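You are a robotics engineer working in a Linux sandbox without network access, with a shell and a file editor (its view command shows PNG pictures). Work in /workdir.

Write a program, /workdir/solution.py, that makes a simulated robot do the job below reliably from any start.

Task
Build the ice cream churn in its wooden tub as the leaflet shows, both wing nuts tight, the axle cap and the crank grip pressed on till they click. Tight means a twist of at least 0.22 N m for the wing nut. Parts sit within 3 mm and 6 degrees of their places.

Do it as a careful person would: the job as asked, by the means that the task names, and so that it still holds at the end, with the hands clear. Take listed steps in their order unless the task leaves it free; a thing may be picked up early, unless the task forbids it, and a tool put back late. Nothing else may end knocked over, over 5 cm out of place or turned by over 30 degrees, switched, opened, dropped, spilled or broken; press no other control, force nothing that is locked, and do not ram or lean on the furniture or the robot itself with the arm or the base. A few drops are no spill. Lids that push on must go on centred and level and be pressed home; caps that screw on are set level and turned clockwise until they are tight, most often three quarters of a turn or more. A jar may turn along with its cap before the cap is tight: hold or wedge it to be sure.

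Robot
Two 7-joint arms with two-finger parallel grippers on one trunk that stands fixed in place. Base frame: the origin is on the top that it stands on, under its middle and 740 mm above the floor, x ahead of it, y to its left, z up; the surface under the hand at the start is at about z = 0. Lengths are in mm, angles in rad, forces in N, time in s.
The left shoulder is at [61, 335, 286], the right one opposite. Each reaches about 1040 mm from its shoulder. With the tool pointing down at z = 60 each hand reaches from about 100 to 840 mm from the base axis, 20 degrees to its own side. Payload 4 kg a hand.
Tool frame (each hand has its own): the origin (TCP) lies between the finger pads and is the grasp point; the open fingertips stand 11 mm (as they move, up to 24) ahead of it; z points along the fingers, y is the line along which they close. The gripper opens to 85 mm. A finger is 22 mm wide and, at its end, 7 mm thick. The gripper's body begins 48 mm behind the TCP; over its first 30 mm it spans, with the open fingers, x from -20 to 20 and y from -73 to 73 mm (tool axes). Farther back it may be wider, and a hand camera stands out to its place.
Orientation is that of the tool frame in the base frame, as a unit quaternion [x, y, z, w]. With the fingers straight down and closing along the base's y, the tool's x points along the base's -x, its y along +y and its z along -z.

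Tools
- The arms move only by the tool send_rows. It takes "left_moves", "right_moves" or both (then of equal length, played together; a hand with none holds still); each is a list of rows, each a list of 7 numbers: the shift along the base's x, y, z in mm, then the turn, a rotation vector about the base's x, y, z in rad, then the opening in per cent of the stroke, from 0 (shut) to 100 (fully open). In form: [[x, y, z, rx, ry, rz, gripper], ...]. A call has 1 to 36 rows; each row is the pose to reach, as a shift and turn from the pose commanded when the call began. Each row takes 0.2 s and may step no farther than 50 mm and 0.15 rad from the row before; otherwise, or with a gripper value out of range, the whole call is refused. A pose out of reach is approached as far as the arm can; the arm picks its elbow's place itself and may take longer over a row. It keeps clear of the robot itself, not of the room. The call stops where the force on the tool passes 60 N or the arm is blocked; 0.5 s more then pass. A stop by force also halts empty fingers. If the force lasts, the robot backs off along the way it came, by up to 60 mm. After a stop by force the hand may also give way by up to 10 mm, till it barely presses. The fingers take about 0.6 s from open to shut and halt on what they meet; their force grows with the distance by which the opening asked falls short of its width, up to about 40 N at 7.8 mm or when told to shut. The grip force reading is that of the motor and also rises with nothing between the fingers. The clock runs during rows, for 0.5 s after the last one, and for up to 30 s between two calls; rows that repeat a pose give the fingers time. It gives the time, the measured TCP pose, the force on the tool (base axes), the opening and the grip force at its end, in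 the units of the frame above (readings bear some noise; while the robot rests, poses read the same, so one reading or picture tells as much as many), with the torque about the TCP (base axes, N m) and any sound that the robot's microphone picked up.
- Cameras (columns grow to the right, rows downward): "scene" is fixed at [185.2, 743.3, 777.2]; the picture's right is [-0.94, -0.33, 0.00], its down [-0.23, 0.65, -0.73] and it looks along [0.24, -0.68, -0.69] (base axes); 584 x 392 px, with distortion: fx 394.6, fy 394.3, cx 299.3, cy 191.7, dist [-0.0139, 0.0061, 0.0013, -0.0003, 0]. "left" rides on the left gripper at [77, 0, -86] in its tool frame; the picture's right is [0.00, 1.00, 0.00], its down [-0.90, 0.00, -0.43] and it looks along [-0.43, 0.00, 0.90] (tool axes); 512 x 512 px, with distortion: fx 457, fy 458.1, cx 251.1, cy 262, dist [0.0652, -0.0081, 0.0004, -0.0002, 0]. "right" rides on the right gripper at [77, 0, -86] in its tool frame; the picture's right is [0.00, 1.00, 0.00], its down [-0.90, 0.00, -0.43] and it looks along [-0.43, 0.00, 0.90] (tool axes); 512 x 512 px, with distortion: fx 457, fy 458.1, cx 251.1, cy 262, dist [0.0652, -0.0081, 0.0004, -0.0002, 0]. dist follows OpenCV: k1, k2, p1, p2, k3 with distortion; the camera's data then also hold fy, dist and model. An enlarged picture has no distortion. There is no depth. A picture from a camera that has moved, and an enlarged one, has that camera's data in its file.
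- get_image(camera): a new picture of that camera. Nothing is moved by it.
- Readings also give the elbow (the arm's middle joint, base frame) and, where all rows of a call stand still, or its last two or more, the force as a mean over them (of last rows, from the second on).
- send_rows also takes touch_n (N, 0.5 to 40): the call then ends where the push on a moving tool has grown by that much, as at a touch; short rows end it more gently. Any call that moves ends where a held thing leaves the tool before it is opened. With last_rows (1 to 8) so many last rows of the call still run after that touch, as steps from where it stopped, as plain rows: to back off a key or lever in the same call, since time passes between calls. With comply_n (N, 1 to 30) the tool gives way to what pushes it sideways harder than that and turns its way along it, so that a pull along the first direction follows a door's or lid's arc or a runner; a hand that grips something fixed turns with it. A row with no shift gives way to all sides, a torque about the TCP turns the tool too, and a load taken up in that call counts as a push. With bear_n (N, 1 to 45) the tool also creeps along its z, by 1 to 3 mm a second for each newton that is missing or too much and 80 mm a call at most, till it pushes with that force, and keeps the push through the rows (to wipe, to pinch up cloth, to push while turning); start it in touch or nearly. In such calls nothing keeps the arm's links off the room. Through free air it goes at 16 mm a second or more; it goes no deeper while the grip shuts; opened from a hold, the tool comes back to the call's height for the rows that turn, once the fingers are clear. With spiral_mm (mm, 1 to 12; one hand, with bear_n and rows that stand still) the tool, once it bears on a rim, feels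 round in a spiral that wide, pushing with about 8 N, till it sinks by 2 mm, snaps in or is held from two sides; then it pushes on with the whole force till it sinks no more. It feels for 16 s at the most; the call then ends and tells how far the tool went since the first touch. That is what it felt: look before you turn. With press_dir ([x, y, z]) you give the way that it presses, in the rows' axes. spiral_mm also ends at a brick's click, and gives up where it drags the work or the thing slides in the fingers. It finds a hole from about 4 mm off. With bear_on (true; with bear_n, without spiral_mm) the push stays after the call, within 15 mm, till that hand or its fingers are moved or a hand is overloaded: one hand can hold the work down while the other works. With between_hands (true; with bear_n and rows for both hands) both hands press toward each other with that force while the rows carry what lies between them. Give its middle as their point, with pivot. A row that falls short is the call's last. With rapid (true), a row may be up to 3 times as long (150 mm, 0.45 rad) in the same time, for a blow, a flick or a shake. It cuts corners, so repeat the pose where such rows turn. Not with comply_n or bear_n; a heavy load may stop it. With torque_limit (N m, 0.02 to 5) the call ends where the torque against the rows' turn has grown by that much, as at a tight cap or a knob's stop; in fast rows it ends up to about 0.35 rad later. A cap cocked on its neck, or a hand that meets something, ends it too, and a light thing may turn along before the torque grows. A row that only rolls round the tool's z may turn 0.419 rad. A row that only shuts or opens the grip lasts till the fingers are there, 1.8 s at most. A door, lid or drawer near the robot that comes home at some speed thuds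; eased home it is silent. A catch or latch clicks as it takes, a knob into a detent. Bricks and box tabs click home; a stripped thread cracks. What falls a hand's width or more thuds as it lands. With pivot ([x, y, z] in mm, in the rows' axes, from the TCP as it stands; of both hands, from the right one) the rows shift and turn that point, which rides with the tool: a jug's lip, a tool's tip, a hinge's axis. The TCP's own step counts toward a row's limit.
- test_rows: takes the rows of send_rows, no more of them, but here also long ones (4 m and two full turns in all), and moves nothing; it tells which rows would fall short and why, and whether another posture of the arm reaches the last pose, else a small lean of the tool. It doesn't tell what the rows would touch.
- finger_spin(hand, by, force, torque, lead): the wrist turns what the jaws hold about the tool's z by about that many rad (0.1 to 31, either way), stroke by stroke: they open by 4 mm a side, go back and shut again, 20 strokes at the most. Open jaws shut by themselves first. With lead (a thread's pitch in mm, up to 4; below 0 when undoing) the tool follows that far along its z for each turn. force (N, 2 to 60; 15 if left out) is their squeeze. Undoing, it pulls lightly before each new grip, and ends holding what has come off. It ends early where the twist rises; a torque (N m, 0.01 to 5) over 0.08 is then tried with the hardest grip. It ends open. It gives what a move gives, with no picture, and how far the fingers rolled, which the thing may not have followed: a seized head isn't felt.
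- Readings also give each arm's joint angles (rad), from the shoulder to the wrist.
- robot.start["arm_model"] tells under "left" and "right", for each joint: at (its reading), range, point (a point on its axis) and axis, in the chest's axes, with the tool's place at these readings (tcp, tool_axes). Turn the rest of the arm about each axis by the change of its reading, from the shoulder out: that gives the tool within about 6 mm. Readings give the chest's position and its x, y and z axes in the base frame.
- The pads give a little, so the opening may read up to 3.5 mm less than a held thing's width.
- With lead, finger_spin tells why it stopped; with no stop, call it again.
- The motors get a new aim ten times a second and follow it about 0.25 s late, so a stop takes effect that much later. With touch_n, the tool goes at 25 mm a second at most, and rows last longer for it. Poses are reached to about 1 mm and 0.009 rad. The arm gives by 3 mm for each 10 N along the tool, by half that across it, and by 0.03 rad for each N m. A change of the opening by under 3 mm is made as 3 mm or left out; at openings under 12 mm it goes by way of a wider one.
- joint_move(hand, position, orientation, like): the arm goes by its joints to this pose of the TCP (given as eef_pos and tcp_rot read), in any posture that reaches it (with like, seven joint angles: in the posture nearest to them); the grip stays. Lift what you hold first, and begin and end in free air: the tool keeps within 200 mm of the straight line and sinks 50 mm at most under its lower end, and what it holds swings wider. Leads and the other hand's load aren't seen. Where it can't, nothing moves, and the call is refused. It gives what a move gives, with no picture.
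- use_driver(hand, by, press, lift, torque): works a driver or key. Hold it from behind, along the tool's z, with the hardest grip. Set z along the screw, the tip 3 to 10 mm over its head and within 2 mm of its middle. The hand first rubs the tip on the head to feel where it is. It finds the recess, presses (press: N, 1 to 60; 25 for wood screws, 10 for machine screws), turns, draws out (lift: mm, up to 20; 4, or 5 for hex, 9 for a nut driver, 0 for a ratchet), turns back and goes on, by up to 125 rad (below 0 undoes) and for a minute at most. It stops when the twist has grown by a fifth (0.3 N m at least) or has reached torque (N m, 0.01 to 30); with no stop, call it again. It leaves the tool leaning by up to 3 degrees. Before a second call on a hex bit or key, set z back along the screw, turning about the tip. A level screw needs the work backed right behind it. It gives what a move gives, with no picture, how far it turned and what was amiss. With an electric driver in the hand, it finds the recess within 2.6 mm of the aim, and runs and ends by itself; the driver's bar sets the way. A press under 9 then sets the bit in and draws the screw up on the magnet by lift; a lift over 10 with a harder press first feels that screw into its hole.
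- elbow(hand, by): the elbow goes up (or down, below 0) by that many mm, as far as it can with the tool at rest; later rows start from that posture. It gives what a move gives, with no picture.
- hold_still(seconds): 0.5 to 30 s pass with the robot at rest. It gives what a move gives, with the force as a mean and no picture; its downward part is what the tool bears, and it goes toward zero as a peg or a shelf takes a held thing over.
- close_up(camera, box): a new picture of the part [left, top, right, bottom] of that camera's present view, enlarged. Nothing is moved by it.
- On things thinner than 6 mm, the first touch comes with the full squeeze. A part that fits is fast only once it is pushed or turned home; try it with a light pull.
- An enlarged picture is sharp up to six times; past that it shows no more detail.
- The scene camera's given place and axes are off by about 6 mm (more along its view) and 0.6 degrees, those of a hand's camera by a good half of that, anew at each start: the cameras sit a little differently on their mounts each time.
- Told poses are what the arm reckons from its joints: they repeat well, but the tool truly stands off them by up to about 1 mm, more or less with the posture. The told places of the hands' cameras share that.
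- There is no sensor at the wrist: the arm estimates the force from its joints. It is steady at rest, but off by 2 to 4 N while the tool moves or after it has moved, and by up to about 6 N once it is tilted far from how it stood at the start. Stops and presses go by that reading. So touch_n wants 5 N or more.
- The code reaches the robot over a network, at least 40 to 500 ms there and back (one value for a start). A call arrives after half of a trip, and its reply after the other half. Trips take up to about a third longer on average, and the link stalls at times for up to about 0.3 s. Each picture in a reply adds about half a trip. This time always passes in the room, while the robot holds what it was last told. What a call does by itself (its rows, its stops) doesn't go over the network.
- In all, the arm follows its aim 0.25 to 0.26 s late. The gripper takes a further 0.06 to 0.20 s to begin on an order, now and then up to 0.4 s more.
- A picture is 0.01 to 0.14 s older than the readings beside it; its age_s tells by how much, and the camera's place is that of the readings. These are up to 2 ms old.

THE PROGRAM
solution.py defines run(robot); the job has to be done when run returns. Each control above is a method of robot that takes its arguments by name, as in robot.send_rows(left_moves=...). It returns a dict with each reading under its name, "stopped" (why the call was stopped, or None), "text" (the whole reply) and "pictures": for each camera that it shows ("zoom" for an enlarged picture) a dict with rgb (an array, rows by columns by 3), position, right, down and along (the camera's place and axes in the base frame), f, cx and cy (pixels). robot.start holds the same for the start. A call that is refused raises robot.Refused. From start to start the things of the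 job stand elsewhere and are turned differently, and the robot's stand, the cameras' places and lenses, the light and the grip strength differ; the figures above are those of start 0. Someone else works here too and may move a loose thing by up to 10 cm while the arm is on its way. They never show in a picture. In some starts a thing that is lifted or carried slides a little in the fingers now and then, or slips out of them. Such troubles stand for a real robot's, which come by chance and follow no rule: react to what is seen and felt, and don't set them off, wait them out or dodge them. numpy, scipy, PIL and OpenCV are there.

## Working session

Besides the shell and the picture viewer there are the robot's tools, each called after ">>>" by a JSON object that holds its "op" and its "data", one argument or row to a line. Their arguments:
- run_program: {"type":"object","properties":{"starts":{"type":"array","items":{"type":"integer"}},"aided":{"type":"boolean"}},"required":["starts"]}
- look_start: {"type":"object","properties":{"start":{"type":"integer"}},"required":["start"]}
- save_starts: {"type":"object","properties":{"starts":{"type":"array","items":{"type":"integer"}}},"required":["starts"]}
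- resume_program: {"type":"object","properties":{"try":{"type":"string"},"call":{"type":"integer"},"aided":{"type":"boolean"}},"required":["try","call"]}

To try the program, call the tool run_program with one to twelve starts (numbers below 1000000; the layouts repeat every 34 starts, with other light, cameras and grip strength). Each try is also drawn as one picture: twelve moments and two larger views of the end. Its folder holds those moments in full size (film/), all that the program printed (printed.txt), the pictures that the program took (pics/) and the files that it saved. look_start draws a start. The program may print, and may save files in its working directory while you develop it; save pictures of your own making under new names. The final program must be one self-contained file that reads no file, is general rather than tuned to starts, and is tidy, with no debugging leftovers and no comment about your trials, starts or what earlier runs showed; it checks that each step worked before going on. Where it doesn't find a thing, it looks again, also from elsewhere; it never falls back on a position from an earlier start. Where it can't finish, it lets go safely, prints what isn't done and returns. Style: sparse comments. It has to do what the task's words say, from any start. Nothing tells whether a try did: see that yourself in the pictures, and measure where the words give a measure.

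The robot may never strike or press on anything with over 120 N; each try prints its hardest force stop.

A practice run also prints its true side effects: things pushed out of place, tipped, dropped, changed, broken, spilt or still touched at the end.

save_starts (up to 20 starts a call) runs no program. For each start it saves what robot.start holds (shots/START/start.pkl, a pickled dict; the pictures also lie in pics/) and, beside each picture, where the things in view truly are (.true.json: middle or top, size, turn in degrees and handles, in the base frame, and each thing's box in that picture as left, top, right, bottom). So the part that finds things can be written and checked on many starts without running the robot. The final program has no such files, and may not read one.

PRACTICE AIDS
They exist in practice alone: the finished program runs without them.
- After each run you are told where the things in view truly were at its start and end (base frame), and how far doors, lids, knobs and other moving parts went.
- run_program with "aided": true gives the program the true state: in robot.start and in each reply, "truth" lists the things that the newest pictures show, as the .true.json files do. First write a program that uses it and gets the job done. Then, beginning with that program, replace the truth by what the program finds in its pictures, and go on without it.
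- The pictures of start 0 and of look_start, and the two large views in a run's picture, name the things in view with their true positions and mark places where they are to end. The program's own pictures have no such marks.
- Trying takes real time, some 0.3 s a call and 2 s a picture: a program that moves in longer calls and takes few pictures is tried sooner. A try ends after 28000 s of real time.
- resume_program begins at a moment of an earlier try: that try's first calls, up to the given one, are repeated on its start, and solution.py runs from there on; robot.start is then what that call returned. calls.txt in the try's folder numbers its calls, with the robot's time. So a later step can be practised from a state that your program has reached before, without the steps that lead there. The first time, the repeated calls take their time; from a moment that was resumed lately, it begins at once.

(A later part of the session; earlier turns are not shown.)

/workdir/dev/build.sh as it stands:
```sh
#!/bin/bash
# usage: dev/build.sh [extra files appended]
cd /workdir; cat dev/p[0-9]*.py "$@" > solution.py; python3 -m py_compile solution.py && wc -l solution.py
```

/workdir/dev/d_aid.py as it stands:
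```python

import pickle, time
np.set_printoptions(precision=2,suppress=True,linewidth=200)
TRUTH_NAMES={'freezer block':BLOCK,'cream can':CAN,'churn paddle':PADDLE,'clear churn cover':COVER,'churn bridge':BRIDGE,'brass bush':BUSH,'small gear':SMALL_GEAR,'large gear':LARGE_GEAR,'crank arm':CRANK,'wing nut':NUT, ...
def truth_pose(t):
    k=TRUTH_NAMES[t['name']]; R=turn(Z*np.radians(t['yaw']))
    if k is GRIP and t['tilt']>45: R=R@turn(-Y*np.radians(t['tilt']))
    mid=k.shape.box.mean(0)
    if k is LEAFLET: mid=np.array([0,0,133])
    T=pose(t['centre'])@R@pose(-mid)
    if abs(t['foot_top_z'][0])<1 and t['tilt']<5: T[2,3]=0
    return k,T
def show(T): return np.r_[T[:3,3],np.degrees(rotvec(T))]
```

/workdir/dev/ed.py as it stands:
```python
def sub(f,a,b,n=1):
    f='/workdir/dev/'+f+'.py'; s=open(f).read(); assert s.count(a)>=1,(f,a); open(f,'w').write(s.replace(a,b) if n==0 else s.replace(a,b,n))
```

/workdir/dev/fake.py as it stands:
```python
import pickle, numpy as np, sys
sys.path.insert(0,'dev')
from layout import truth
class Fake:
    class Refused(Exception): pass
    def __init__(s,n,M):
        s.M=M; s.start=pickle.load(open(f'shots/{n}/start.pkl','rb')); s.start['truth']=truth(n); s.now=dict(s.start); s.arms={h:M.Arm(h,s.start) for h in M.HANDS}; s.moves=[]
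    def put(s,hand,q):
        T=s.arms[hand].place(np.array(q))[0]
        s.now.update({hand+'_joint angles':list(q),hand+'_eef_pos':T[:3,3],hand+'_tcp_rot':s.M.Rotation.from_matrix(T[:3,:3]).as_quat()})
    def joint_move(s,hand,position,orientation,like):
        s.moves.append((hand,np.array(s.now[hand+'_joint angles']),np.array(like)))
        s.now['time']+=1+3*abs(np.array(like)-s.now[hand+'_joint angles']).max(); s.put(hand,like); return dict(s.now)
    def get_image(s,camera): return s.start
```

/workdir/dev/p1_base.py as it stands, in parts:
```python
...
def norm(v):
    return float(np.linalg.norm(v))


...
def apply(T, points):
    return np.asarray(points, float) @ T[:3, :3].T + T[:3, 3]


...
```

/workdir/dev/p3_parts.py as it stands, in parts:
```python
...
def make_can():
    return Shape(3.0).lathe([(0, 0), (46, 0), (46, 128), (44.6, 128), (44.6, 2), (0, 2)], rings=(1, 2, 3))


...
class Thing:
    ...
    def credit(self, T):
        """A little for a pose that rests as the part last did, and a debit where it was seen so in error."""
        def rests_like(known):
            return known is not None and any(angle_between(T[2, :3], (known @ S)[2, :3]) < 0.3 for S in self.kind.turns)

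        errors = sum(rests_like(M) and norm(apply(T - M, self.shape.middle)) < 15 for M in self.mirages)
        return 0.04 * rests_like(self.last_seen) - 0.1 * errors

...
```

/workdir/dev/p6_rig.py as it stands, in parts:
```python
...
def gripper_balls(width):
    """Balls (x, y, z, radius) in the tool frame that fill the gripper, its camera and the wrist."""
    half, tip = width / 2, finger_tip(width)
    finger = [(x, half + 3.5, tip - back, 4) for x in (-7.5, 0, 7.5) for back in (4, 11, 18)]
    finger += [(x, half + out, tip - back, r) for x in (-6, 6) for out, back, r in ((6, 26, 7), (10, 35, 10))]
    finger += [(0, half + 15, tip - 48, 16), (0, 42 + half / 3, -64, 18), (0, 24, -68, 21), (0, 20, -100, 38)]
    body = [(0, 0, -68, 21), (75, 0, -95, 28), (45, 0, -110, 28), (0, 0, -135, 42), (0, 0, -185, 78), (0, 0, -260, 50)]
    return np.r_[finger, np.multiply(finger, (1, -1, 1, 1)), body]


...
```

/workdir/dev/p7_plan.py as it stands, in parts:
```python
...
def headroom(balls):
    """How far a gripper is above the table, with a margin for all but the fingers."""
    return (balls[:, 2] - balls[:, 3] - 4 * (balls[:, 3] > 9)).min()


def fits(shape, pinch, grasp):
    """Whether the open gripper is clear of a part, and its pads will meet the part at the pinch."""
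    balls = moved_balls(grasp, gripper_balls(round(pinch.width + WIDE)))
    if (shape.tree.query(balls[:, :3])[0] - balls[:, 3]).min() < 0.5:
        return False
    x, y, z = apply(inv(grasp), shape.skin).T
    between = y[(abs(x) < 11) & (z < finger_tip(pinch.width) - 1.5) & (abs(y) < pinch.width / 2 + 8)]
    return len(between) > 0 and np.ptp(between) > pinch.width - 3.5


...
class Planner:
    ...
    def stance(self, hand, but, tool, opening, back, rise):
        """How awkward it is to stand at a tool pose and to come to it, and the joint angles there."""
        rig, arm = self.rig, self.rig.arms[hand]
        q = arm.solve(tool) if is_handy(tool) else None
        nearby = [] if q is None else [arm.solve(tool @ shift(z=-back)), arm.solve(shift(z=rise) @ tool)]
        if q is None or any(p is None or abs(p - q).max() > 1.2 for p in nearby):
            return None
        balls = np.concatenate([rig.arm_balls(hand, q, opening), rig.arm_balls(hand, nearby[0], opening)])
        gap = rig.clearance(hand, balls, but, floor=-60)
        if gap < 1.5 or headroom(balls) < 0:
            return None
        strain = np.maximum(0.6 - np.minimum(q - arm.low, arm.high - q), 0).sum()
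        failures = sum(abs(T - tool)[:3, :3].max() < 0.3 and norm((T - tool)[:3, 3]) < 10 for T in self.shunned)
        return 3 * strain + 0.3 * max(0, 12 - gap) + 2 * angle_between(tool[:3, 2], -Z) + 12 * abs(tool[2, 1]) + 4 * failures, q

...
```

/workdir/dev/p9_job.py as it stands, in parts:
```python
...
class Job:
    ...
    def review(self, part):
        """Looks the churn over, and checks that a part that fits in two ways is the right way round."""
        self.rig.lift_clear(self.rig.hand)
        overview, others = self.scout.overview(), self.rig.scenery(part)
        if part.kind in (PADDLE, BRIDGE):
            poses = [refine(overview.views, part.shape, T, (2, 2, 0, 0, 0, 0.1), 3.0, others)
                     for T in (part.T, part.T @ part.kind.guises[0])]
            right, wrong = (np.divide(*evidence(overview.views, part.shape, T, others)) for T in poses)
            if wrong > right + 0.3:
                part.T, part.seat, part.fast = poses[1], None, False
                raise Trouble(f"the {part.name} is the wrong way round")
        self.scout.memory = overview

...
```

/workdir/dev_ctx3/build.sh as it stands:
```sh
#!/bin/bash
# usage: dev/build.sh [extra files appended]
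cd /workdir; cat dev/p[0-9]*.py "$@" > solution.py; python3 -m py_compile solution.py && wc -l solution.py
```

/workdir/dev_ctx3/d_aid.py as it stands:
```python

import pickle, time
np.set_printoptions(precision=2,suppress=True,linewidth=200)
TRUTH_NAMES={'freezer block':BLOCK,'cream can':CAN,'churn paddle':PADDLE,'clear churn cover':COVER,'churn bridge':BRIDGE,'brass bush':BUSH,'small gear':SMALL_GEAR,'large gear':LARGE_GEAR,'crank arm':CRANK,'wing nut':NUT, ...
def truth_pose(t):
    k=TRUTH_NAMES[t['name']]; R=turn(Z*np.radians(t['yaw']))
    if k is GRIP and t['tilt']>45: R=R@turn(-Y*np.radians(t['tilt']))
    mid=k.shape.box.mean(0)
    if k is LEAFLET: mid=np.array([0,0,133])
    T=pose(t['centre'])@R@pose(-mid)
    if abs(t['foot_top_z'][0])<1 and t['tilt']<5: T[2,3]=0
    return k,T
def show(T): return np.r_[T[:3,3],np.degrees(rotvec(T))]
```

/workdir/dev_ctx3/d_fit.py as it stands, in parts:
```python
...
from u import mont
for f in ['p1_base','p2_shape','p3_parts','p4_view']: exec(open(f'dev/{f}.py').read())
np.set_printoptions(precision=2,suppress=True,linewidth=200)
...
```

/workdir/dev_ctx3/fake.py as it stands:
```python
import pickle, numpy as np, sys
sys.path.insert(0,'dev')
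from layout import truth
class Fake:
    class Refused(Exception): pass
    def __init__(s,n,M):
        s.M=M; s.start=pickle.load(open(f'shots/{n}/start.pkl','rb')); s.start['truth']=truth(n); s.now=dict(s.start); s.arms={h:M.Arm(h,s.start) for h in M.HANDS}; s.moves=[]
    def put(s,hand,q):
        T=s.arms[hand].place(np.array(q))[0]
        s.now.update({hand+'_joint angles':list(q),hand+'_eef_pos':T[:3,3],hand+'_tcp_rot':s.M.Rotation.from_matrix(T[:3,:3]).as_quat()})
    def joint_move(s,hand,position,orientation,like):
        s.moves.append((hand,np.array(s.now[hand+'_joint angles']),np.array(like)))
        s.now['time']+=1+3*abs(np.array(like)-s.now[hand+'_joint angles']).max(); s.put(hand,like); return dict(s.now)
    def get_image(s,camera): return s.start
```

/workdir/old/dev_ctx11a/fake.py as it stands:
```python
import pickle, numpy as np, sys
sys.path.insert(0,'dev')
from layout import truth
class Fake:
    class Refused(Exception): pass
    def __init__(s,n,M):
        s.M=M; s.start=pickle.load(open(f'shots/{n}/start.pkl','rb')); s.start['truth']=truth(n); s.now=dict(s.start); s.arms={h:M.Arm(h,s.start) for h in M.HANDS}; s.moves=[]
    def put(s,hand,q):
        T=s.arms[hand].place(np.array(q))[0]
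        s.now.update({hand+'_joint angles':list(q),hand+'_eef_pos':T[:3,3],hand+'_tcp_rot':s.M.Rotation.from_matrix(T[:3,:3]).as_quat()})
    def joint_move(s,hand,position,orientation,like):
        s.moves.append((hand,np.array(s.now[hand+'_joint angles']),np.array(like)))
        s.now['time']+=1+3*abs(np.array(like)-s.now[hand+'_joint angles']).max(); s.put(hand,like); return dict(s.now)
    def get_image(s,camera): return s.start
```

View /workdir/runs/038_start0/g.png

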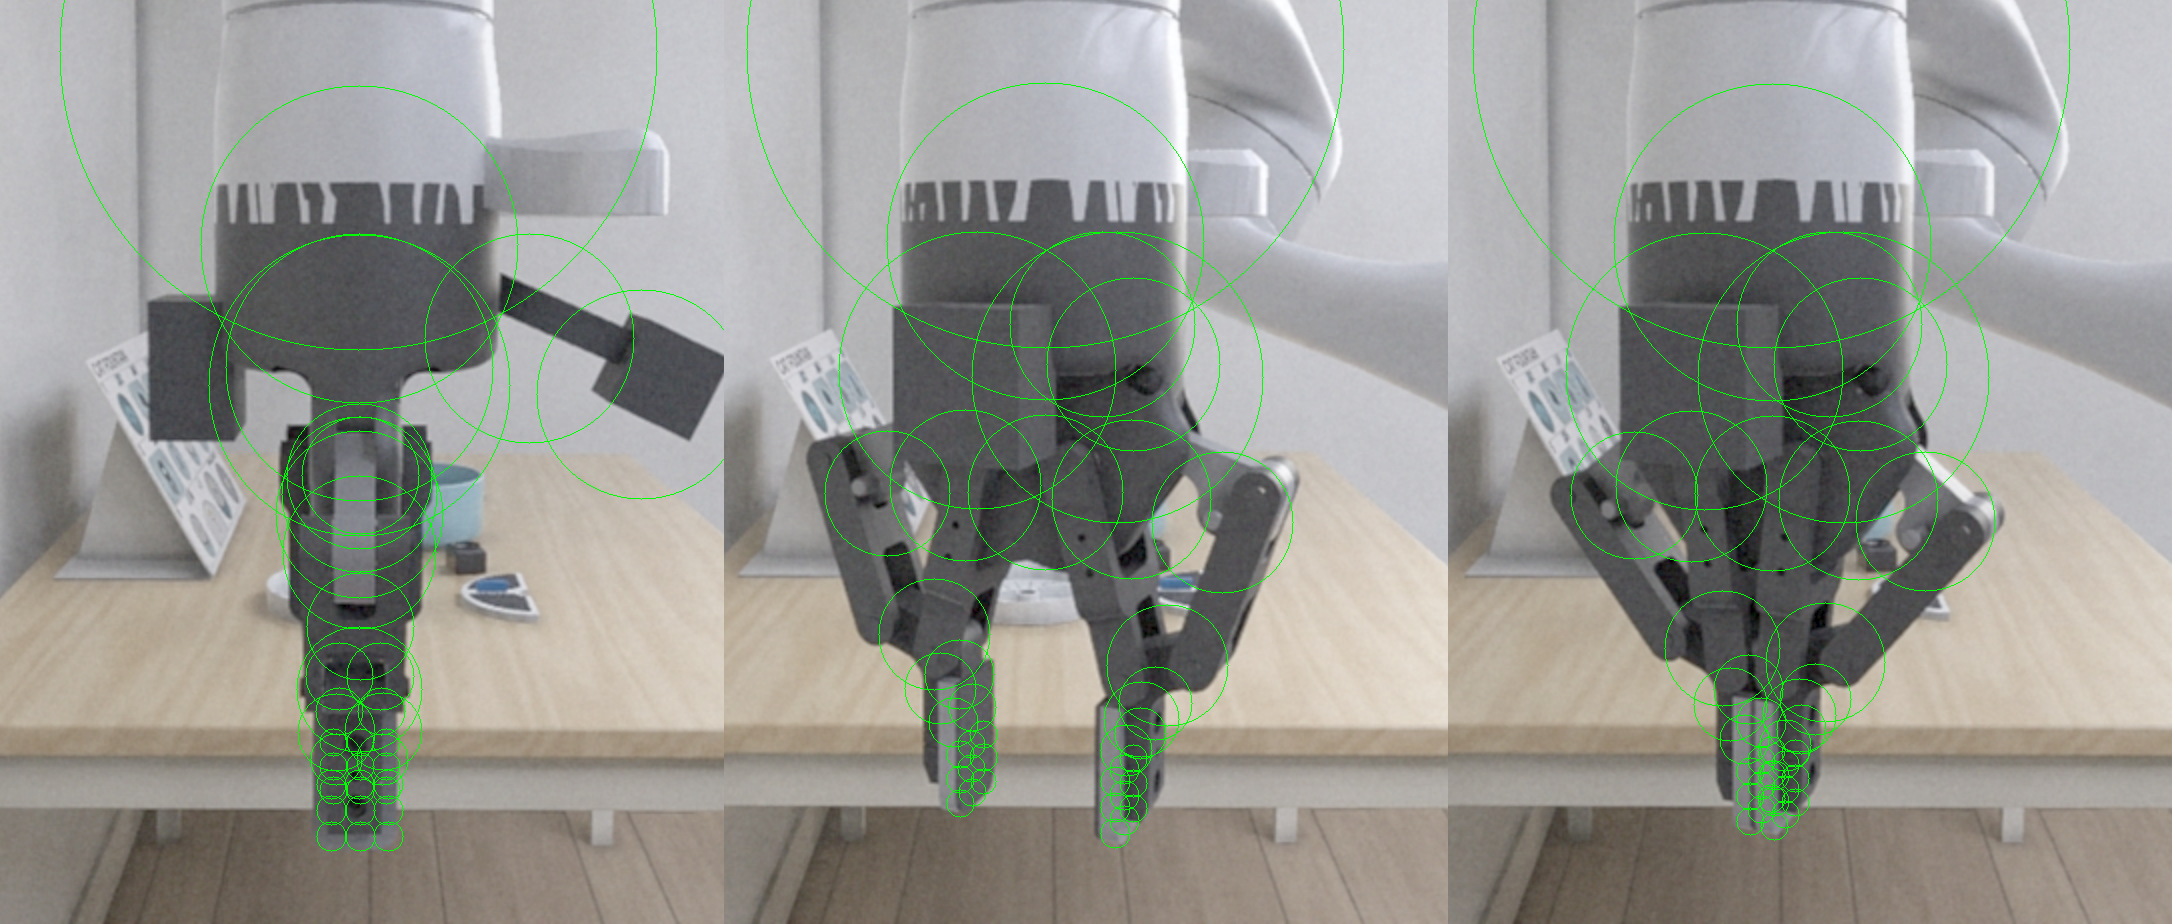

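```bash
cd /workdir/dev; cat t4.py; cat t5.py; cat > /tmp/e.py <<'EOF'
from ed import sub
sub('p6_rig','''    finger += [(0, half + 15, tip - 48, 16), (0, 42 + half / 3, -64, 18), (0, 24, -68, 21), (0, 20, -100, 38)]
    body = [(0, 0, -68, 21), (75, 0, -95, 28), (45, 0, -110, 28), (0, 0, -135, 42), (0, 0, -185, 78), (0, 0, -260, 50)]
    return np.r_[finger, np.multiply(finger, (1, -1, 1, 1)), body]
''','''    finger += [(0, half + 9, tip - 12, 5.5), (0, half + 15, tip - 48, 16), (0, 39 + half / 1.9, -46 - half / 3, 13)]
    side = finger + [(0, 56 + half / 9, -68 - half / 3, 14), (0, 24, -68, 21), (0, 20, -100, 38)]
    side += [(-44, 7, -93, 14), (62, 28, -154, 24)]
    body = [(0, 0, -68, 21), (75, 0, -95, 28), (45, 0, -110, 28), (-42, 0, -108, 19)]
    wrist = [(0, 0, -135, 42), (0, 0, -185, 78), (0, 0, -260, 50)]
    return np.r_[side, np.multiply(side, (1, -1, 1, 1)), body, wrist]
''')
sub('p3_parts','(44.6, 128), (44.6, 2), (0, 2)], rings=(1, 2, 3))','(44.6, 128), (44.6, 4), (0, 4)], rings=(1, 2, 3, 4))')
sub('p7_plan','''    x, y, z = apply(inv(grasp), shape.skin).T
''','''    x, y, z = apply(inv(grasp), shape.skin).T
    if ((abs(x) < 22) & (z < -38)).any():
        return False
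''')
sub('p7_plan','''        if gap < 1.5 or headroom(balls) < 0:
            return None
        strain = np.maximum(0.6 - np.minimum(q - arm.low, arm.high - q), 0).sum()
        failures = sum(abs(T - tool)[:3, :3].max() < 0.3 and norm((T - tool)[:3, 3]) < 10 for T in self.shunned)
''','''        failures = sum(abs(T - tool)[:3, :3].max() < 0.25 and norm((T - tool)[:3, 3]) < 10 for T in self.shunned)
        if gap < 1.5 or headroom(balls) < 0 or failures > 2:
            return None
        strain = np.maximum(0.6 - np.minimum(q - arm.low, arm.high - q), 0).sum()
''')
sub('p3_parts','0.1 * errors','0.1 * min(errors, 2)')
sub('p9_job','wrong > right + 0.3','wrong > right + 0.08')
EOF
cp p6_rig.py /tmp/p6_old.py; cd ..; (time python3 dev/t4.py $(seq 0 33)) > /tmp/t4_old.txt 2>&1; cd dev; PYTHONPATH=. python3 /tmp/e.py; cd ..; (time python3 dev/t4.py $(seq 0 33)) > /tmp/t4_new.txt 2>&1; tail -40 /tmp/t4_new.txt | cut -c1-220
```

```text
# planner-only test over layouts
import sys,types,os; os.chdir('/workdir')
exec(open('dev/d_data.py').read())
from fake import Fake
M=types.SimpleNamespace(**globals())
for n in map(int,sys.argv[1:]):
    robot=Fake(n,M); job=Job(robot); rig=job.rig
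    for t in robot.start['truth']:
        k,T=truth_pose(t)
        if k is GRIP: T=GRIP.shape.grounded(T)
        th=[x for x in rig.things if x.kind is k and x.T is None][0]; th.T=T
    for th,xy in zip([t for t in job.scout.parts if t.T is None],[(1500,0),(1500,300)]): th.T=flat(*xy,0); th.skip=True
    rig.wall=job.tub.T@shift(0,500,0); job.planner.ground=Delaunay([t.middle[:2] for t in job.scout.parts if not hasattr(t,"skip")])
    out=[]; t0=time.time()
    off=job.stud_offset()
    if norm(off)>STUD_REACH:
        pull=pose(unit(off)*(norm(off)-STUD_REACH+12)); out.append(f'draw {norm(off):.0f} room {rig.clearance("left", raised(apply(pull @ job.tub.T, TUB.shape.skin[::7]), 0), [job.tub], -200):.0f}'); job.tub.T=pull@job.tub.T
    for step in STEPS:
        loose=[p for p in job.scout.parts if p.kind is step.kind and p.seat is None]
        part=min(loose,key=lambda p: job.planner.to_seat(p,p.T,step,job.seat_by(step,step.mouths[0])) is None)
        for hop in range(4*(not hasattr(part,"skip"))):
            plan=job.planner.to_seat(part,part.T,step,job.seat_by(step,step.mouths[0]))
            if plan: 
                rig.hand=plan.hand; break
            try: plan=job.planner.to_stop(part,step,job.seat_by(step,step.mouths[0]))
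            except Trouble as e: out.append(f'FAIL {part.name} {part.T[:2,3].round()}'); break
            rig.hand=plan.hand
            tl=lambda T: round(np.degrees(angle_between((T@plan.grasp)[:3,2],-Z)))
            out.append(f'{part.name.split()[-1]}:{plan.hand[0]} w{plan.width} {tl(plan.start)}/{tl(plan.goals[0])}'); part.T=plan.goals[0]
        part.T=job.seat_by(step,step.mouths[0])@(SAG if part.kind is CRANK else np.eye(4)); part.seat=step.seat
    crank=job.built(CRANK); crank.T=crank.T@inv(SAG)
    for lo in (-0.9,-0.9,-0.9,-0.7):
        P=np.array([apply(about(crank.T[:3,3],Z*a)@crank.T,(62,0,7)) for a in np.linspace(0,lo,5)]); m=yaw_of(crank.T)+lo/2
        try: h,g=job.planner.steady(job.built(GRIP),P,(m,m+PI),[crank]); rig.hand=h; out.append(f'{h[0]}{np.degrees(angle_between(g[:3,2],-Z)):.0f}'); assert abs(g[:3,1]@way(m))<.01
        except Trouble as e: out.append('FAIL crank')
        crank.T=crank.T@turn(Z*lo); job.built(GRIP).T=crank.T@shift(62,0,7)
    print(n,round(time.time()-t0),'s',' | '.join(out),flush=True)
# planner test for fallen parts: t5.py LAYOUT kinds...
import sys,types,os; os.chdir('/workdir')
exec(open('dev/d_data.py').read())
from fake import Fake
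M=types.SimpleNamespace(**globals())
n=int(sys.argv[1]); rng=np.random.default_rng(n)
robot=Fake(n,M); job=Job(robot); rig=job.rig
for t in robot.start['truth']:
    k,T=truth_pose(t)
    if k is GRIP: T=GRIP.shape.grounded(T)
    th=[x for x in rig.things if x.kind is k and x.T is None][0]; th.T=T
rig.wall=job.tub.T@shift(0,500,0); job.planner.ground=Delaunay([t.middle[:2] for t in job.scout.parts if t.T is not None])
for step,part in zip(STEPS,job.scout.parts):
    seat=job.seat_by(step,step.mouths[0]); home=part.middle
    if (len(sys.argv)<3 or part.name.split()[-1] in sys.argv[2:]) and part is [p for p in job.scout.parts if p.kind is step.kind][0]:
      out=[]; t0=time.time()
      for rest in part.kind.rests[1:]:
        if part.kind is SMALL_GEAR and rest[2,2]<-.9: continue
        for _ in range(50):
            part.T=flat(*(home[:2]+rng.normal(0,40,2)),rng.uniform(0,6.3))@pose(-apply(rest,part.shape.middle)*(1,1,0))@rest
            if rig.clearance('left',raised(apply(part.T,part.shape.sparse),0),[part],-200)>15: break
        s=f'{np.degrees(lean_of(part.T)):.0f}'
        for hop in range(5):
            if job.planner.to_seat(part,part.T,step,seat): break
            plan=job.planner.to_stop(part,step,seat)
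            if not plan: s+=' FAIL'; break
            rig.hand=plan.hand; tl=lambda T: round(np.degrees(angle_between((T@plan.grasp)[:3,2],-Z)))
            part.T=part.shape.settled(plan.goals[0])
            s+=f' w{plan.width}:{tl(plan.start)}/{tl(plan.goals[0])}>{np.degrees(lean_of(plan.goals[0])):.0f}>{np.degrees(lean_of(part.T)):.0f}'
        else: s+=' LOOP'
        out.append(s)
      print(part.name,f'{time.time()-t0:.0f}s:',' | '.join(out),flush=True)
    part.T=seat@(SAG if part.kind is CRANK else np.eye(4)); part.seat=step.seat
0 5 s grip:l w27 46/46 | l0 | l0 | l0 | l0
1 7 s nut:l w16 9/9 | grip:l w27 38/46 | l0 | l0 | l0 | l0
2 6 s grip:r w27 40/46 | l0 | l0 | l0 | l0
3 5 s l0 | l0 | l0 | l0
4 11 s bush:l w25 20/20 | grip:l w27 38/46 | cap:l w22 34/34 | l0 | l0 | l0 | l0
5 9 s can:r w4 20/20 | cover:l w28 46/46 | nut:r w16 0/0 | grip:r w27 38/46 | r0 | r0 | r0 | r0
6 6 s grip:l w27 40/46 | r0 | r0 | r0 | r0
7 6 s crank:l w8 9/9 | grip:l w27 38/57 | l0 | l0 | l0 | l0
8 10 s block:r w22 46/46 | cover:r w28 20/20 | bush:l w25 9/9 | grip:r w27 38/46 | r0 | r0 | r0 | r0
9 14 s crank:l w8 0/0 | grip:r w27 30/64 | grip:r w27 16/9 | r0 | r0 | r0 | r0
10 5 s nut:l w37 9/9 | grip:r w27 40/46 | r0 | r0 | r0 | r0
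11 9 s nut:r w16 9/9 | nut:l w16 9/9 | bush:r w25 20/20 | gear:r w40 34/34 | r0 | r0 | r0 | r0
12 7 s nut:l w38 20/20 | grip:l w27 30/57 | l0 | l0 | l0 | l0
13 5 s grip:r w27 38/46 | r0 | r0 | r0 | r0
14 6 s grip:r w27 38/46 | r0 | r0 | r0 | r0
15 8 s grip:r w27 38/46 | r0 | r0 | r0 | r9
16 7 s nut:l w37 20/20 | gear:r w18 34/34 | grip:r w27 41/46 | l9 | r0 | r0 | r0
17 7 s draw 708 room 36 | bridge:l w10 46/46 | gear:r w64 46/46 | crank:r w8 34/34 | grip:r w27 46/46 | r9 | r20 | r9 | r9
18 11 s paddle:r w10 9/9 | bridge:l w34 20/20 | nut:l w16 0/0 | gear:r w40 20/20 | gear:r w64 46/46 | grip:l w27 38/46 | l0 | l9 | l20 | l20
19 9 s bridge:l w34 0/0 | nut:r w37 34/34 | gear:l w18 20/20 | grip:r w27 38/46 | l0 | l9 | l20 | l20
20 11 s can:r w4 20/20 | cover:l w28 46/46 | bush:l w25 20/20 | gear:l w40 20/20 | grip:r w27 38/46 | r0 | r0 | r0 | r0
21 8 s nut:l w37 0/0 | gear:r w18 34/34 | grip:r w27 38/46 | r9 | r9 | r0 | r0
22 9 s nut:r w16 9/9 | grip:l w27 38/46 | cap:l w22 20/20 | l0 | l0 | l9 | l9
23 9 s nut:l w16 9/9 | grip:l w27 40/46 | l0 | l0 | l0 | l0
24 16 s nut:l w16 20/20 | crank:r w8 20/20 | grip:r w27 18/64 | grip:r w27 1/9 | cap:r w22 20/20 | r9 | r20 | r20 | r20
25 8 s nut:l w16 0/0 | bush:r w25 20/20 | grip:l w27 38/46 | r0 | r0 | r0 | r0
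26 7 s paddle:l w10 9/9 | nut:l w16 0/0 | grip:r w27 38/46 | r0 | r0 | r0 | r0
27 7 s grip:r w27 40/46 | r0 | r0 | r0 | r0
28 6 s grip:r w27 38/46 | r0 | r0 | r0 | r0
29 7 s gear:l w64 9/9 | grip:r w27 38/46 | l0 | l0 | l9 | l9
30 6 s grip:l w27 40/46 | r0 | r0 | r0 | r0
31 16 s nut:l w16 9/9 | gear:r w40 20/20 | crank:l w8 0/0 | grip:l w27 10/64 | grip:l w27 1/9 | l0 | l0 | l0 | l0
32 7 s nut:r w16 9/9 | nut:l w37 9/9 | grip:r w27 38/46 | r0 | r0 | r0 | r0
33 8 s block:r w22 20/20 | cover:r w28 34/34 | nut:l w16 20/20 | grip:l w27 38/46 | l9 | l9 | l0 | l0

real	4m38.018s
user	4m38.057s
sys	0m0.138s
```

```bash
cd /workdir; diff <(sed -E 's/ [0-9]+ s / /' /tmp/t4_old.txt) <(sed -E 's/ [0-9]+ s / /' /tmp/t4_new.txt) | grep "^<" | cut -c1-200; (python3 dev/t5.py 0 > /tmp/t5a.txt 2>&1 &  python3 dev/t5.py 32 > /tmp/t5b.txt 2>&1; wait); cut -c1-330 /tmp/t5a.txt; grep -E "FAIL|LOOP" /tmp/t5b.txt | cut -c1-330
```

```text
< 4 bush:l w25 20/20 | grip:l w27 38/46 | cap:r w22 20/20 | r0 | r0 | r0 | r0
< 9 grip:r w27 30/64 | grip:r w27 16/9 | r0 | r0 | r0 | r0
< 11 nut:r w16 9/9 | bush:r w25 20/20 | gear:r w40 20/20 | r0 | r0 | r0 | r0
< 12 nut:l w37 20/20 | grip:l w27 30/57 | l0 | l0 | l0 | l0
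< 18 paddle:r w10 9/9 | bridge:l w34 20/20 | nut:r w16 0/0 | gear:r w40 20/20 | gear:r w64 46/46 | grip:l w27 38/46 | l0 | l9 | l20 | l20
< 23 nut:l w37 9/9 | grip:l w27 40/46 | l0 | l0 | l0 | l0
< 24 nut:l w16 20/20 | crank:r w8 20/20 | grip:r w27 18/74 | r9 | r20 | r20 | r20
< 25 nut:l w16 0/0 | bush:r w25 9/9 | grip:l w27 38/46 | r0 | r0 | r0 | r0
< 26 nut:l w16 0/0 | grip:r w27 38/46 | r0 | r0 | r0 | r0
< 31 nut:l w16 9/9 | gear:r w40 20/20 | grip:l w27 10/74 | l0 | l0 | l0 | l0
< 32 nut:r w37 0/0 | nut:l w37 9/9 | grip:r w27 38/46 | r0 | r0 | r0 | r0
< real	3m58.496s
< user	4m0.140s
< sys	0m0.118s
freezer block 5s: 180 w22:37/50>93>90 w22:44/46>0>0 | 90 w48:44/46>0>0 | 90 w22:44/46>0>0 | 159 w22:33/36>90>90 w22:44/46>0>0
cream can 2s: 180 FAIL | 90 w4:44/46>0>0
paddle 8s: 180 w10:71/7>102>101 w10:56/46>0>0 | 101 w10:44/57>0>0 | 101 w10:59/46>0>0 | 102 w10:45/57>0>0 | 90 w10:44/46>0>0
cover 5s: 180 w3:37/64>79>0 | 90 w28:44/46>0>0
bridge 4s: 167 w34:41/64>62>0 | 90 w10:58/46>0>0 | 90 w10:44/46>0>0 | 116 w10:42/64>10>0 | 116 w10:42/64>10>0
wing nut 10s: 180 w16:37/64>79>0 | 43 w16:23/20>0>0 | 90 w38:34/43>14>0 | 43 w16:23/20>0>0 | 90 w37:33/50>7>0 | 130 w38:41/64>24>0 | 108 w38:11/64>44>0
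bush 8s: 180 w25:37/64>79>65 w25:30/34>0>0 | 65 w25:19/46>0>0 | 90 w25:36/57>0>0
small gear 51s: 90 w40:15/64>24>0 | 90 w40:1/64>24>0 | 90 w40:1/64>24>0 | 90 w40:15/64>24>0 | 90 w40:19/64>44>0 | 90 w40:21/57>17>0
large gear 27s: 180 w64:37/64>79>90 w18:58/34>0>0 | 90 w64:16/57>17>0 | 90 w64:18/57>17>0 | 90 w64:16/57>17>0 | 90 w64:18/57>17>0
crank 6s: 164 w36:53/57>86>90 w8:52/46>0>0 | 90 w8:52/46>0>0 | 90 w8:52/46>0>0 | 106 w8:43/64>10>0 | 106 w8:16/66>50>0 | 135 w8:46/61>50>0
crank grip 4s: 174 w27:30/64>79>84 w27:38/46>0>0 | 84 w27:39/46>0>0
axle cap 22s: 180 w22:20/64>96>90 w22:16/57>17>0 | 90 w22:44/36>10>0 | 129 w22:48/57>52>0
cream can 2s: 180 FAIL | 90 w4:62/34>0>0
crank 8s: 164 w36:38/50>76>0 | 90 w8:12/71>50>0 | 90 w8:8/50>39>0 | 106 w8:17/66>50>0 | 106 w8:16/61>50>0 | 135 FAIL
```

```bash
cd /workdir; grep -n "z < -38\|failures > 2\|min(errors\|right + 0.08\|(44.6, 4)\|(-44, 7" dev/p*.py | cut -c1-150; dev/build.sh dev/d_aid.py dev/d_log.py
```

```text
dev/p3_parts.py:21:    return Shape(3.0).lathe([(0, 0), (46, 0), (46, 128), (44.6, 128), (44.6, 4), (0, 4)], rings=(1, 2, 3, 4))
dev/p3_parts.py:220:        return 0.04 * rests_like(self.last_seen) - 0.1 * min(errors, 2)
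dev/p6_rig.py:19:    side += [(-44, 7, -93, 14), (62, 28, -154, 24)]
dev/p7_plan.py:59:    if ((abs(x) < 22) & (z < -38)).any():
dev/p7_plan.py:89:        if gap < 1.5 or headroom(balls) < 0 or failures > 2:
dev/p9_job.py:513:            if wrong > right + 0.08:
2562 solution.py
```

>>> {"op": "run_program", "data": {
  "starts": [32,8,5,9,12,24,17,18],
  "aided": true
}}

```text
start 32: the program ran to its end; ended at 1457 s after 859 calls; force stops 0; side effects: none; picture: runs/039_start32/film.png
truly, at the start (base frame, mm): freezer block middle [271.0, 64.0, 66.0], turned -120.0 degrees; freezer block middle [-33.0, 88.0, 66.0], turned -2.0 degrees; cream can middle [224.0, -41.0, 64.0], turned -37.0 degrees; churn paddle middle [641.0, -507.0, 86.0], turned 67.0 degrees; clear churn cover middle [98.0, 199.0, 11.0], turned -148.0 degrees; churn bridge middle [553.0, -341.0, 26.0], turned 35.0 degrees; brass bush middle [232.0, -353.0, 9.0], turned -175.0 degrees; small gear middle [156.0, -143.0, 5.0], turned 150.0 degrees; large gear middle [741.0, -242.0, 11.0], turned 58.0 degrees; crank arm middle [527.0, -137.0, 15.0], turned 156.0 degrees; wing nut middle [390.0, -86.0, 9.0], turned -48.0 degrees; wing nut middle [149.0, -264.0, 9.0], turned 144.0 degrees; axle cap middle [465.0, -603.0, 8.0], turned 56.0 degrees; wooden crank grip middle [363.0, -588.0, 12.0], turned -101.0 degrees; leaflet middle [566.0, 59.0, 133.0], turned -49.0 degrees; churn tub middle [350.0, -216.0, 90.0], turned -45.0 degrees
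truly, at the end (base frame, mm): freezer block middle [397.0, -168.0, 78.0], turned 135.0 degrees; freezer block middle [304.0, -262.0, 78.0], turned -45.0 degrees; cream can middle [350.0, -216.0, 76.0], turned -110.0 degrees; churn paddle middle [351.0, -216.0, 102.0], turned 136.0 degrees; clear churn cover middle [350.0, -215.0, 145.0], turned -150.0 degrees; churn bridge middle [350.0, -215.0, 185.0], turned -45.0 degrees; brass bush middle [350.0, -215.0, 169.0], turned 176.0 degrees; small gear middle [350.0, -216.0, 183.0], turned 136.0 degrees; large gear middle [385.0, -249.0, 189.0], turned -43.0 degrees; crank arm middle [404.0, -269.0, 206.0], turned -46.0 degrees; wing nut middle [430.0, -294.0, 179.0], turned -92.0 degrees; wing nut middle [270.0, -137.0, 179.0], turned 123.0 degrees; axle cap middle [385.0, -249.0, 209.0], turned 41.0 degrees; wooden crank grip middle [429.0, -294.0, 219.0], turned 93.0 degrees
Trouble: [1245s] the axle cap left the fingers.
done

start 8: the program ran to its end; ended at 1101 s after 551 calls; force stops 0; side effects: none; picture: runs/039_start8/film.png
truly, at the start (base frame, mm): freezer block middle [735.0, -161.0, 66.0], turned 90.0 degrees; freezer block middle [947.0, -267.0, 66.0], turned 39.0 degrees; cream can middle [580.0, -180.0, 64.0], turned 14.0 degrees; churn paddle middle [277.0, 169.0, 86.0], turned 111.0 degrees; clear churn cover middle [797.0, -49.0, 11.0], turned -98.0 degrees; churn bridge middle [192.0, -163.0, 26.0], turned 122.0 degrees; brass bush middle [716.0, 51.0, 9.0], turned 135.0 degrees; small gear middle [793.0, -221.0, 5.0], turned 51.0 degrees; large gear middle [358.0, -10.0, 11.0], turned -41.0 degrees; crank arm middle [452.0, -224.0, 15.0], turned 4.0 degrees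; wing nut middle [465.0, 179.0, 9.0], turned 105.0 degrees; wing nut middle [437.0, -160.0, 9.0], turned -108.0 degrees; axle cap middle [484.0, -126.0, 8.0], turned -91.0 degrees; wooden crank grip middle [323.0, -97.0, 12.0], turned 125.0 degrees; leaflet middle [509.0, -394.0, 133.0], turned -177.0 degrees; churn tub middle [550.0, 5.0, 90.0], turned -180.0 degrees
truly, at the end (base frame, mm): freezer block middle [551.0, -60.0, 78.0], turned 180.0 degrees; freezer block middle [550.0, 72.0, 78.0], turned 0.0 degrees; cream can middle [876.0, -134.0, 46.0], turned 116.0 degrees; churn paddle middle [277.0, 169.0, 86.0], turned 111.0 degrees; clear churn cover middle [797.0, -49.0, 11.0], turned -98.0 degrees; churn bridge middle [192.0, -163.0, 26.0], turned 122.0 degrees; small gear middle [803.0, -232.0, 5.0], turned 54.0 degrees; large gear middle [358.0, -10.0, 11.0], turned -41.0 degrees; crank arm middle [452.0, -224.0, 15.0], turned 4.0 degrees; wing nut middle [465.0, 179.0, 9.0], turned 105.0 degrees; wing nut middle [437.0, -160.0, 9.0], turned -108.0 degrees; axle cap middle [484.0, -126.0, 8.0], turned -91.0 degrees; wooden crank grip middle [323.0, -97.0, 12.0], turned 125.0 degrees
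Trouble: [346s] the freezer block left the fingers.
Trouble: [458s] the cream can left the fingers.
Trouble: [602s] not found: cream can.
Trouble: [831s] not found: cream can.
Trouble: [1087s] not found: cream can.
Trouble: [1087s] the cream can could not be built in.
gave up ['the cream can', 'the paddle']

start 5: the program ran to its end; ended at 1426 s after 860 calls; force stops 0; side effects: none; picture: runs/039_start5/film.png
truly, at the start (base frame, mm): freezer block middle [764.0, -225.0, 66.0], turned -178.0 degrees; freezer block middle [564.0, -219.0, 66.0], turned -25.0 degrees; cream can middle [792.0, -67.0, 64.0], turned 174.0 degrees; churn paddle middle [354.0, -15.0, 86.0], turned -175.0 degrees; clear churn cover middle [950.0, 63.0, 11.0], turned -130.0 degrees; churn bridge middle [242.0, -236.0, 26.0], turned -175.0 degrees; brass bush middle [681.0, -167.0, 9.0], turned -169.0 degrees; small gear middle [741.0, 44.0, 5.0], turned 50.0 degrees; large gear middle [237.0, 52.0, 11.0], turned -147.0 degrees; crank arm middle [240.0, 248.0, 15.0], turned 117.0 degrees; wing nut middle [693.0, -227.0, 9.0], turned 88.0 degrees; wing nut middle [227.0, -135.0, 9.0], turned -104.0 degrees; axle cap middle [353.0, 66.0, 8.0], turned -121.0 degrees; wooden crank grip middle [133.0, -12.0, 12.0], turned -100.0 degrees; churn tub middle [550.0, 5.0, 90.0], turned -180.0 degrees; leaflet middle [578.0, -384.0, 133.0], turned 179.0 degrees
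truly, at the end (base frame, mm): freezer block middle [551.0, -60.0, 78.0], turned 180.0 degrees; freezer block middle [550.0, 71.0, 78.0], turned -1.0 degrees; cream can middle [551.0, 6.0, 76.0], turned -127.0 degrees; churn paddle middle [551.0, 5.0, 102.0], turned 178.0 degrees; clear churn cover middle [552.0, 5.0, 145.0], turned -82.0 degrees; churn bridge middle [551.0, 6.0, 185.0], turned 180.0 degrees; small gear middle [552.0, 5.0, 183.0], turned 89.0 degrees; large gear middle [502.0, 6.0, 189.0], turned 1.0 degrees; crank arm middle [474.0, 6.0, 207.0], turned 179.0 degrees; wing nut middle [662.0, 5.0, 179.0], turned -129.0 degrees; wing nut middle [438.0, 6.0, 179.0], turned 36.0 degrees; axle cap middle [502.0, 6.0, 209.0], turned -92.0 degrees; wooden crank grip middle [439.0, 6.0, 219.0], turned -8.0 degrees
done

start 9: the program ran to its end; ended at 1455 s after 819 calls; force stops 0; side effects: none; picture: runs/039_start9/film.png
truly, at the start (base frame, mm): freezer block middle [326.0, 130.0, 66.0], turned 58.0 degrees; freezer block middle [413.0, 260.0, 66.0], turned -86.0 degrees; cream can middle [434.0, 106.0, 64.0], turned -127.0 degrees; churn paddle middle [153.0, -107.0, 86.0], turned -49.0 degrees; clear churn cover middle [661.0, 193.0, 11.0], turned -114.0 degrees; churn bridge middle [424.0, -490.0, 26.0], turned 82.0 degrees; brass bush middle [544.0, -54.0, 9.0], turned -143.0 degrees; small gear middle [224.0, 264.0, 5.0], turned -143.0 degrees; large gear middle [331.0, -320.0, 11.0], turned -6.0 degrees; crank arm middle [493.0, -177.0, 15.0], turned -104.0 degrees; wing nut middle [512.0, 247.0, 9.0], turned -143.0 degrees; wing nut middle [352.0, -444.0, 9.0], turned 21.0 degrees; axle cap middle [279.0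, 73.0, 8.0], turned 147.0 degrees; wooden crank grip middle [182.0, -376.0, 12.0], turned 36.0 degrees; churn tub middle [345.0, -100.0, 90.0], turned -90.0 degrees; leaflet middle [712.0, -135.0, 133.0], turned -89.0 degrees
truly, at the end (base frame, mm): freezer block middle [280.0, -100.0, 78.0], turned 90.0 degrees; freezer block middle [412.0, -101.0, 78.0], turned -90.0 degrees; cream can middle [345.0, -101.0, 76.0], turned -127.0 degrees; churn paddle middle [345.0, -101.0, 102.0], turned -88.0 degrees; clear churn cover middle [346.0, -101.0, 145.0], turned -112.0 degrees; churn bridge middle [344.0, -100.0, 185.0], turned -90.0 degrees; small gear middle [345.0, -100.0, 183.0], turned 86.0 degrees; large gear middle [345.0, -149.0, 189.0], turned -179.0 degrees; crank arm middle [344.0, -176.0, 206.0], turned -91.0 degrees; wing nut middle [345.0, -212.0, 179.0], turned -165.0 degrees; wing nut middle [344.0, 12.0, 179.0], turned 133.0 degrees; axle cap middle [345.0, -148.0, 209.0], turned 102.0 degrees; wooden crank grip middle [343.0, -211.0, 219.0], turned 68.0 degrees
done

start 12: the program ran to its end; ended at 1980 s after 1139 calls; force stops 0; side effects: none; picture: runs/039_start12/film.png
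truly, at the start (base frame, mm): freezer block middle [182.0, 298.0, 66.0], turned -102.0 degrees; freezer block middle [447.0, 187.0, 66.0], turned 108.0 degrees; cream can middle [27.0, 161.0, 64.0], turned -3.0 degrees; churn paddle middle [361.0, -289.0, 86.0], turned -88.0 degrees; clear churn cover middle [285.0, 524.0, 11.0], turned 71.0 degrees; churn bridge middle [260.0, -185.0, 26.0], turned -3.0 degrees; brass bush middle [349.0, 306.0, 9.0], turned 123.0 degrees; small gear middle [481.0, 442.0, 5.0], turned 74.0 degrees; large gear middle [170.0, -337.0, 11.0], turned 12.0 degrees; crank arm middle [463.0, 65.0, 15.0], turned -69.0 degrees; wing nut middle [381.0, 215.0, 9.0], turned 162.0 degrees; wing nut middle [93.0, -38.0, 9.0], turned 56.0 degrees; axle cap middle [435.0, -16.0, 8.0], turned 159.0 degrees; wooden crank grip middle [125.0, -104.0, 12.0], turned 1.0 degrees; leaflet middle [628.0, 76.0, 133.0], turned -90.0 degrees; churn tub middle [245.0, 100.0, 90.0], turned -90.0 degrees
truly, at the end (base frame, mm): freezer block middle [177.0, 97.0, 78.0], turned -89.0 degrees; freezer block middle [309.0, 99.0, 78.0], turned 91.0 degrees; cream can middle [243.0, 98.0, 76.0], turned -50.0 degrees; churn paddle middle [243.0, 98.0, 102.0], turned -89.0 degrees; clear churn cover middle [243.0, 98.0, 145.0], turned -102.0 degrees; churn bridge middle [243.0, 98.0, 185.0], turned -89.0 degrees; brass bush middle [243.0, 98.0, 169.0], turned -22.0 degrees; small gear middle [243.0, 98.0, 183.0], turned 1.0 degrees; large gear middle [244.0, 49.0, 189.0], turned -178.0 degrees; crank arm middle [244.0, 22.0, 206.0], turned -90.0 degrees; wing nut middle [244.0, -13.0, 179.0], turned 101.0 degrees; wing nut middle [241.0, 211.0, 179.0], turned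 -134.0 degrees; axle cap middle [244.0, 50.0, 209.0], turned 160.0 degrees; wooden crank grip middle [244.0, -14.0, 219.0], turned -127.0 degrees
Trouble: [375s] the bridge left the fingers.
Trouble: [1026s] the bush left the fingers.
Trouble: [1225s] the bush left the fingers.
Trouble: [1277s] the bush left the fingers.
Trouble: [1327s] there is no place for the bush.
Trouble: [1349s] there is no place for the bush.
Trouble: [1372s] there is no place for the bush.
Trouble: [1395s] there is no place for the bush.
Trouble: [1416s] there is no place for the bush.
done

start 24: the program ran to its end; ended at 1457 s after 865 calls; force stops 0; side effects: none; picture: runs/039_start24/film.png
truly, at the start (base frame, mm): freezer block middle [210.0, 186.0, 66.0], turned 40.0 degrees; freezer block middle [367.0, 245.0, 66.0], turned -131.0 degrees; cream can middle [406.0, -254.0, 64.0], turned -177.0 degrees; churn paddle middle [626.0, -213.0, 86.0], turned 156.0 degrees; clear churn cover middle [266.0, 72.0, 11.0], turned -102.0 degrees; churn bridge middle [682.0, 172.0, 26.0], turned 167.0 degrees; brass bush middle [200.0, -143.0, 9.0], turned -129.0 degrees; small gear middle [457.0, 207.0, 5.0], turned 126.0 degrees; large gear middle [809.0, -270.0, 11.0], turned -127.0 degrees; crank arm middle [829.0, -63.0, 15.0], turned -149.0 degrees; wing nut middle [325.0, -121.0, 9.0], turned -171.0 degrees; wing nut middle [846.0, 177.0, 9.0], turned -173.0 degrees; axle cap middle [543.0, -133.0, 8.0], turned 115.0 degrees; wooden crank grip middle [718.0, -146.0, 12.0], turned 175.0 degrees; churn tub middle [550.0, -5.0, 90.0], turned 0.0 degrees; leaflet middle [476.0, 397.0, 133.0], turned 3.0 degrees
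truly, at the end (base frame, mm): freezer block middle [550.0, -72.0, 78.0], turned 0.0 degrees; freezer block middle [551.0, 60.0, 78.0], turned 180.0 degrees; cream can middle [551.0, -5.0, 76.0], turned 153.0 degrees; churn paddle middle [551.0, -4.0, 102.0], turned -178.0 degrees; clear churn cover middle [550.0, -4.0, 145.0], turned -104.0 degrees; churn bridge middle [550.0, -5.0, 185.0], turned 0.0 degrees; brass bush middle [550.0, -4.0, 169.0], turned -113.0 degrees; small gear middle [551.0, -5.0, 183.0], turned -5.0 degrees; large gear middle [599.0, -5.0, 189.0], turned 91.0 degrees; crank arm middle [627.0, -5.0, 207.0], turned 0.0 degrees; wing nut middle [662.0, -5.0, 179.0], turned -74.0 degrees; wing nut middle [438.0, -5.0, 179.0], turned -61.0 degrees; axle cap middle [599.0, -5.0, 209.0], turned 174.0 degrees; wooden crank grip middle [662.0, -5.0, 219.0], turned -35.0 degrees
done

start 17: the program ran to its end; ended at 1580 s after 893 calls; force stops 0; side effects: none; picture: runs/039_start17/film.png
truly, at the start (base frame, mm): freezer block middle [317.0, 245.0, 66.0], turned -97.0 degrees; freezer block middle [178.0, 84.0, 66.0], turned 131.0 degrees; cream can middle [530.0, -337.0, 64.0], turned 167.0 degrees; churn paddle middle [671.0, 160.0, 86.0], turned 89.0 degrees; clear churn cover middle [481.0, 129.0, 11.0], turned -121.0 degrees; churn bridge middle [916.0, 66.0, 26.0], turned 28.0 degrees; brass bush middle [273.0, -62.0, 9.0], turned -83.0 degrees; small gear middle [547.0, -211.0, 5.0], turned 55.0 degrees; large gear middle [985.0, -88.0, 11.0], turned 39.0 degrees; crank arm middle [872.0, -75.0, 15.0], turned -88.0 degrees; wing nut middle [650.0, 77.0, 9.0], turned 27.0 degrees; wing nut middle [723.0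, -212.0, 9.0], turned -121.0 degrees; axle cap middle [668.0, -224.0, 8.0], turned -52.0 degrees; wooden crank grip middle [744.0, -339.0, 12.0], turned -116.0 degrees; churn tub middle [600.0, -55.0, 90.0], turned 0.0 degrees; leaflet middle [619.0, 334.0, 133.0], turned -1.0 degrees
truly, at the end (base frame, mm): freezer block middle [575.0, 1.0, 78.0], turned -179.0 degrees; freezer block middle [576.0, -130.0, 78.0], turned 1.0 degrees; cream can middle [575.0, -65.0, 76.0], turned 167.0 degrees; churn paddle middle [576.0, -64.0, 102.0], turned -2.0 degrees; clear churn cover middle [576.0, -63.0, 145.0], turned -164.0 degrees; churn bridge middle [576.0, -64.0, 185.0], turned 0.0 degrees; brass bush middle [576.0, -64.0, 169.0], turned -67.0 degrees; small gear middle [576.0, -64.0, 183.0], turned 89.0 degrees; large gear middle [625.0, -64.0, 189.0], turned 92.0 degrees; crank arm middle [653.0, -64.0, 206.0], turned 0.0 degrees; wing nut middle [687.0, -64.0, 179.0], turned 93.0 degrees; wing nut middle [463.0, -65.0, 179.0], turned 112.0 degrees; axle cap middle [625.0, -64.0, 209.0], turned -96.0 degrees; wooden crank grip middle [688.0, -64.0, 219.0], turned -22.0 degrees
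Trouble: [760s] the wing nut is not where it was.
Trouble: [1081s] the small gear needs another grasp.
Trouble: [1543s] the crank is not where it should be.
done

start 18: the program ran to its end; ended at 1614 s after 893 calls; force stops 0; side effects: none; picture: runs/039_start18/film.png
truly, at the start (base frame, mm): freezer block middle [343.0, 186.0, 66.0], turned 106.0 degrees; freezer block middle [509.0, 243.0, 66.0], turned 24.0 degrees; cream can middle [326.0, 86.0, 64.0], turned 83.0 degrees; churn paddle middle [767.0, -67.0, 86.0], turned -151.0 degrees; clear churn cover middle [175.0, -53.0, 11.0], turned -59.0 degrees; churn bridge middle [919.0, 96.0, 26.0], turned 166.0 degrees; brass bush middle [278.0, -148.0, 9.0], turned -163.0 degrees; small gear middle [165.0, 321.0, 5.0], turned 41.0 degrees; large gear middle [954.0, -108.0, 11.0], turned 12.0 degrees; crank arm middle [711.0, 110.0, 15.0], turned 88.0 degrees; wing nut middle [477.0, -139.0, 9.0], turned 54.0 degrees; wing nut middle [738.0, -231.0, 9.0], turned 152.0 degrees; axle cap middle [661.0, 188.0, 8.0], turned 129.0 degrees; wooden crank grip middle [576.0, -223.0, 12.0], turned -29.0 degrees; leaflet middle [570.0, 397.0, 133.0], turned 3.0 degrees; churn tub middle [550.0, -5.0, 90.0], turned 0.0 degrees
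truly, at the end (base frame, mm): freezer block middle [550.0, -71.0, 78.0], turned 180.0 degrees; freezer block middle [550.0, 60.0, 78.0], turned 0.0 degrees; cream can middle [551.0, -5.0, 76.0], turned 142.0 degrees; churn paddle middle [551.0, -4.0, 102.0], turned 179.0 degrees; clear churn cover middle [551.0, -4.0, 145.0], turned 16.0 degrees; churn bridge middle [551.0, -5.0, 185.0], turned -1.0 degrees; brass bush middle [550.0, -4.0, 169.0], turned -113.0 degrees; small gear middle [551.0, -5.0, 183.0], turned -2.0 degrees; large gear middle [600.0, -5.0, 189.0], turned 91.0 degrees; crank arm middle [628.0, -6.0, 207.0], turned -1.0 degrees; wing nut middle [438.0, -4.0, 179.0], turned -60.0 degrees; wing nut middle [662.0, -5.0, 179.0], turned 117.0 degrees; axle cap middle [600.0, -5.0, 209.0], turned 83.0 degrees; wooden crank grip middle [663.0, -7.0, 219.0], turned 127.0 degrees
Trouble: [549s] the wing nut is not where it was.
done
```

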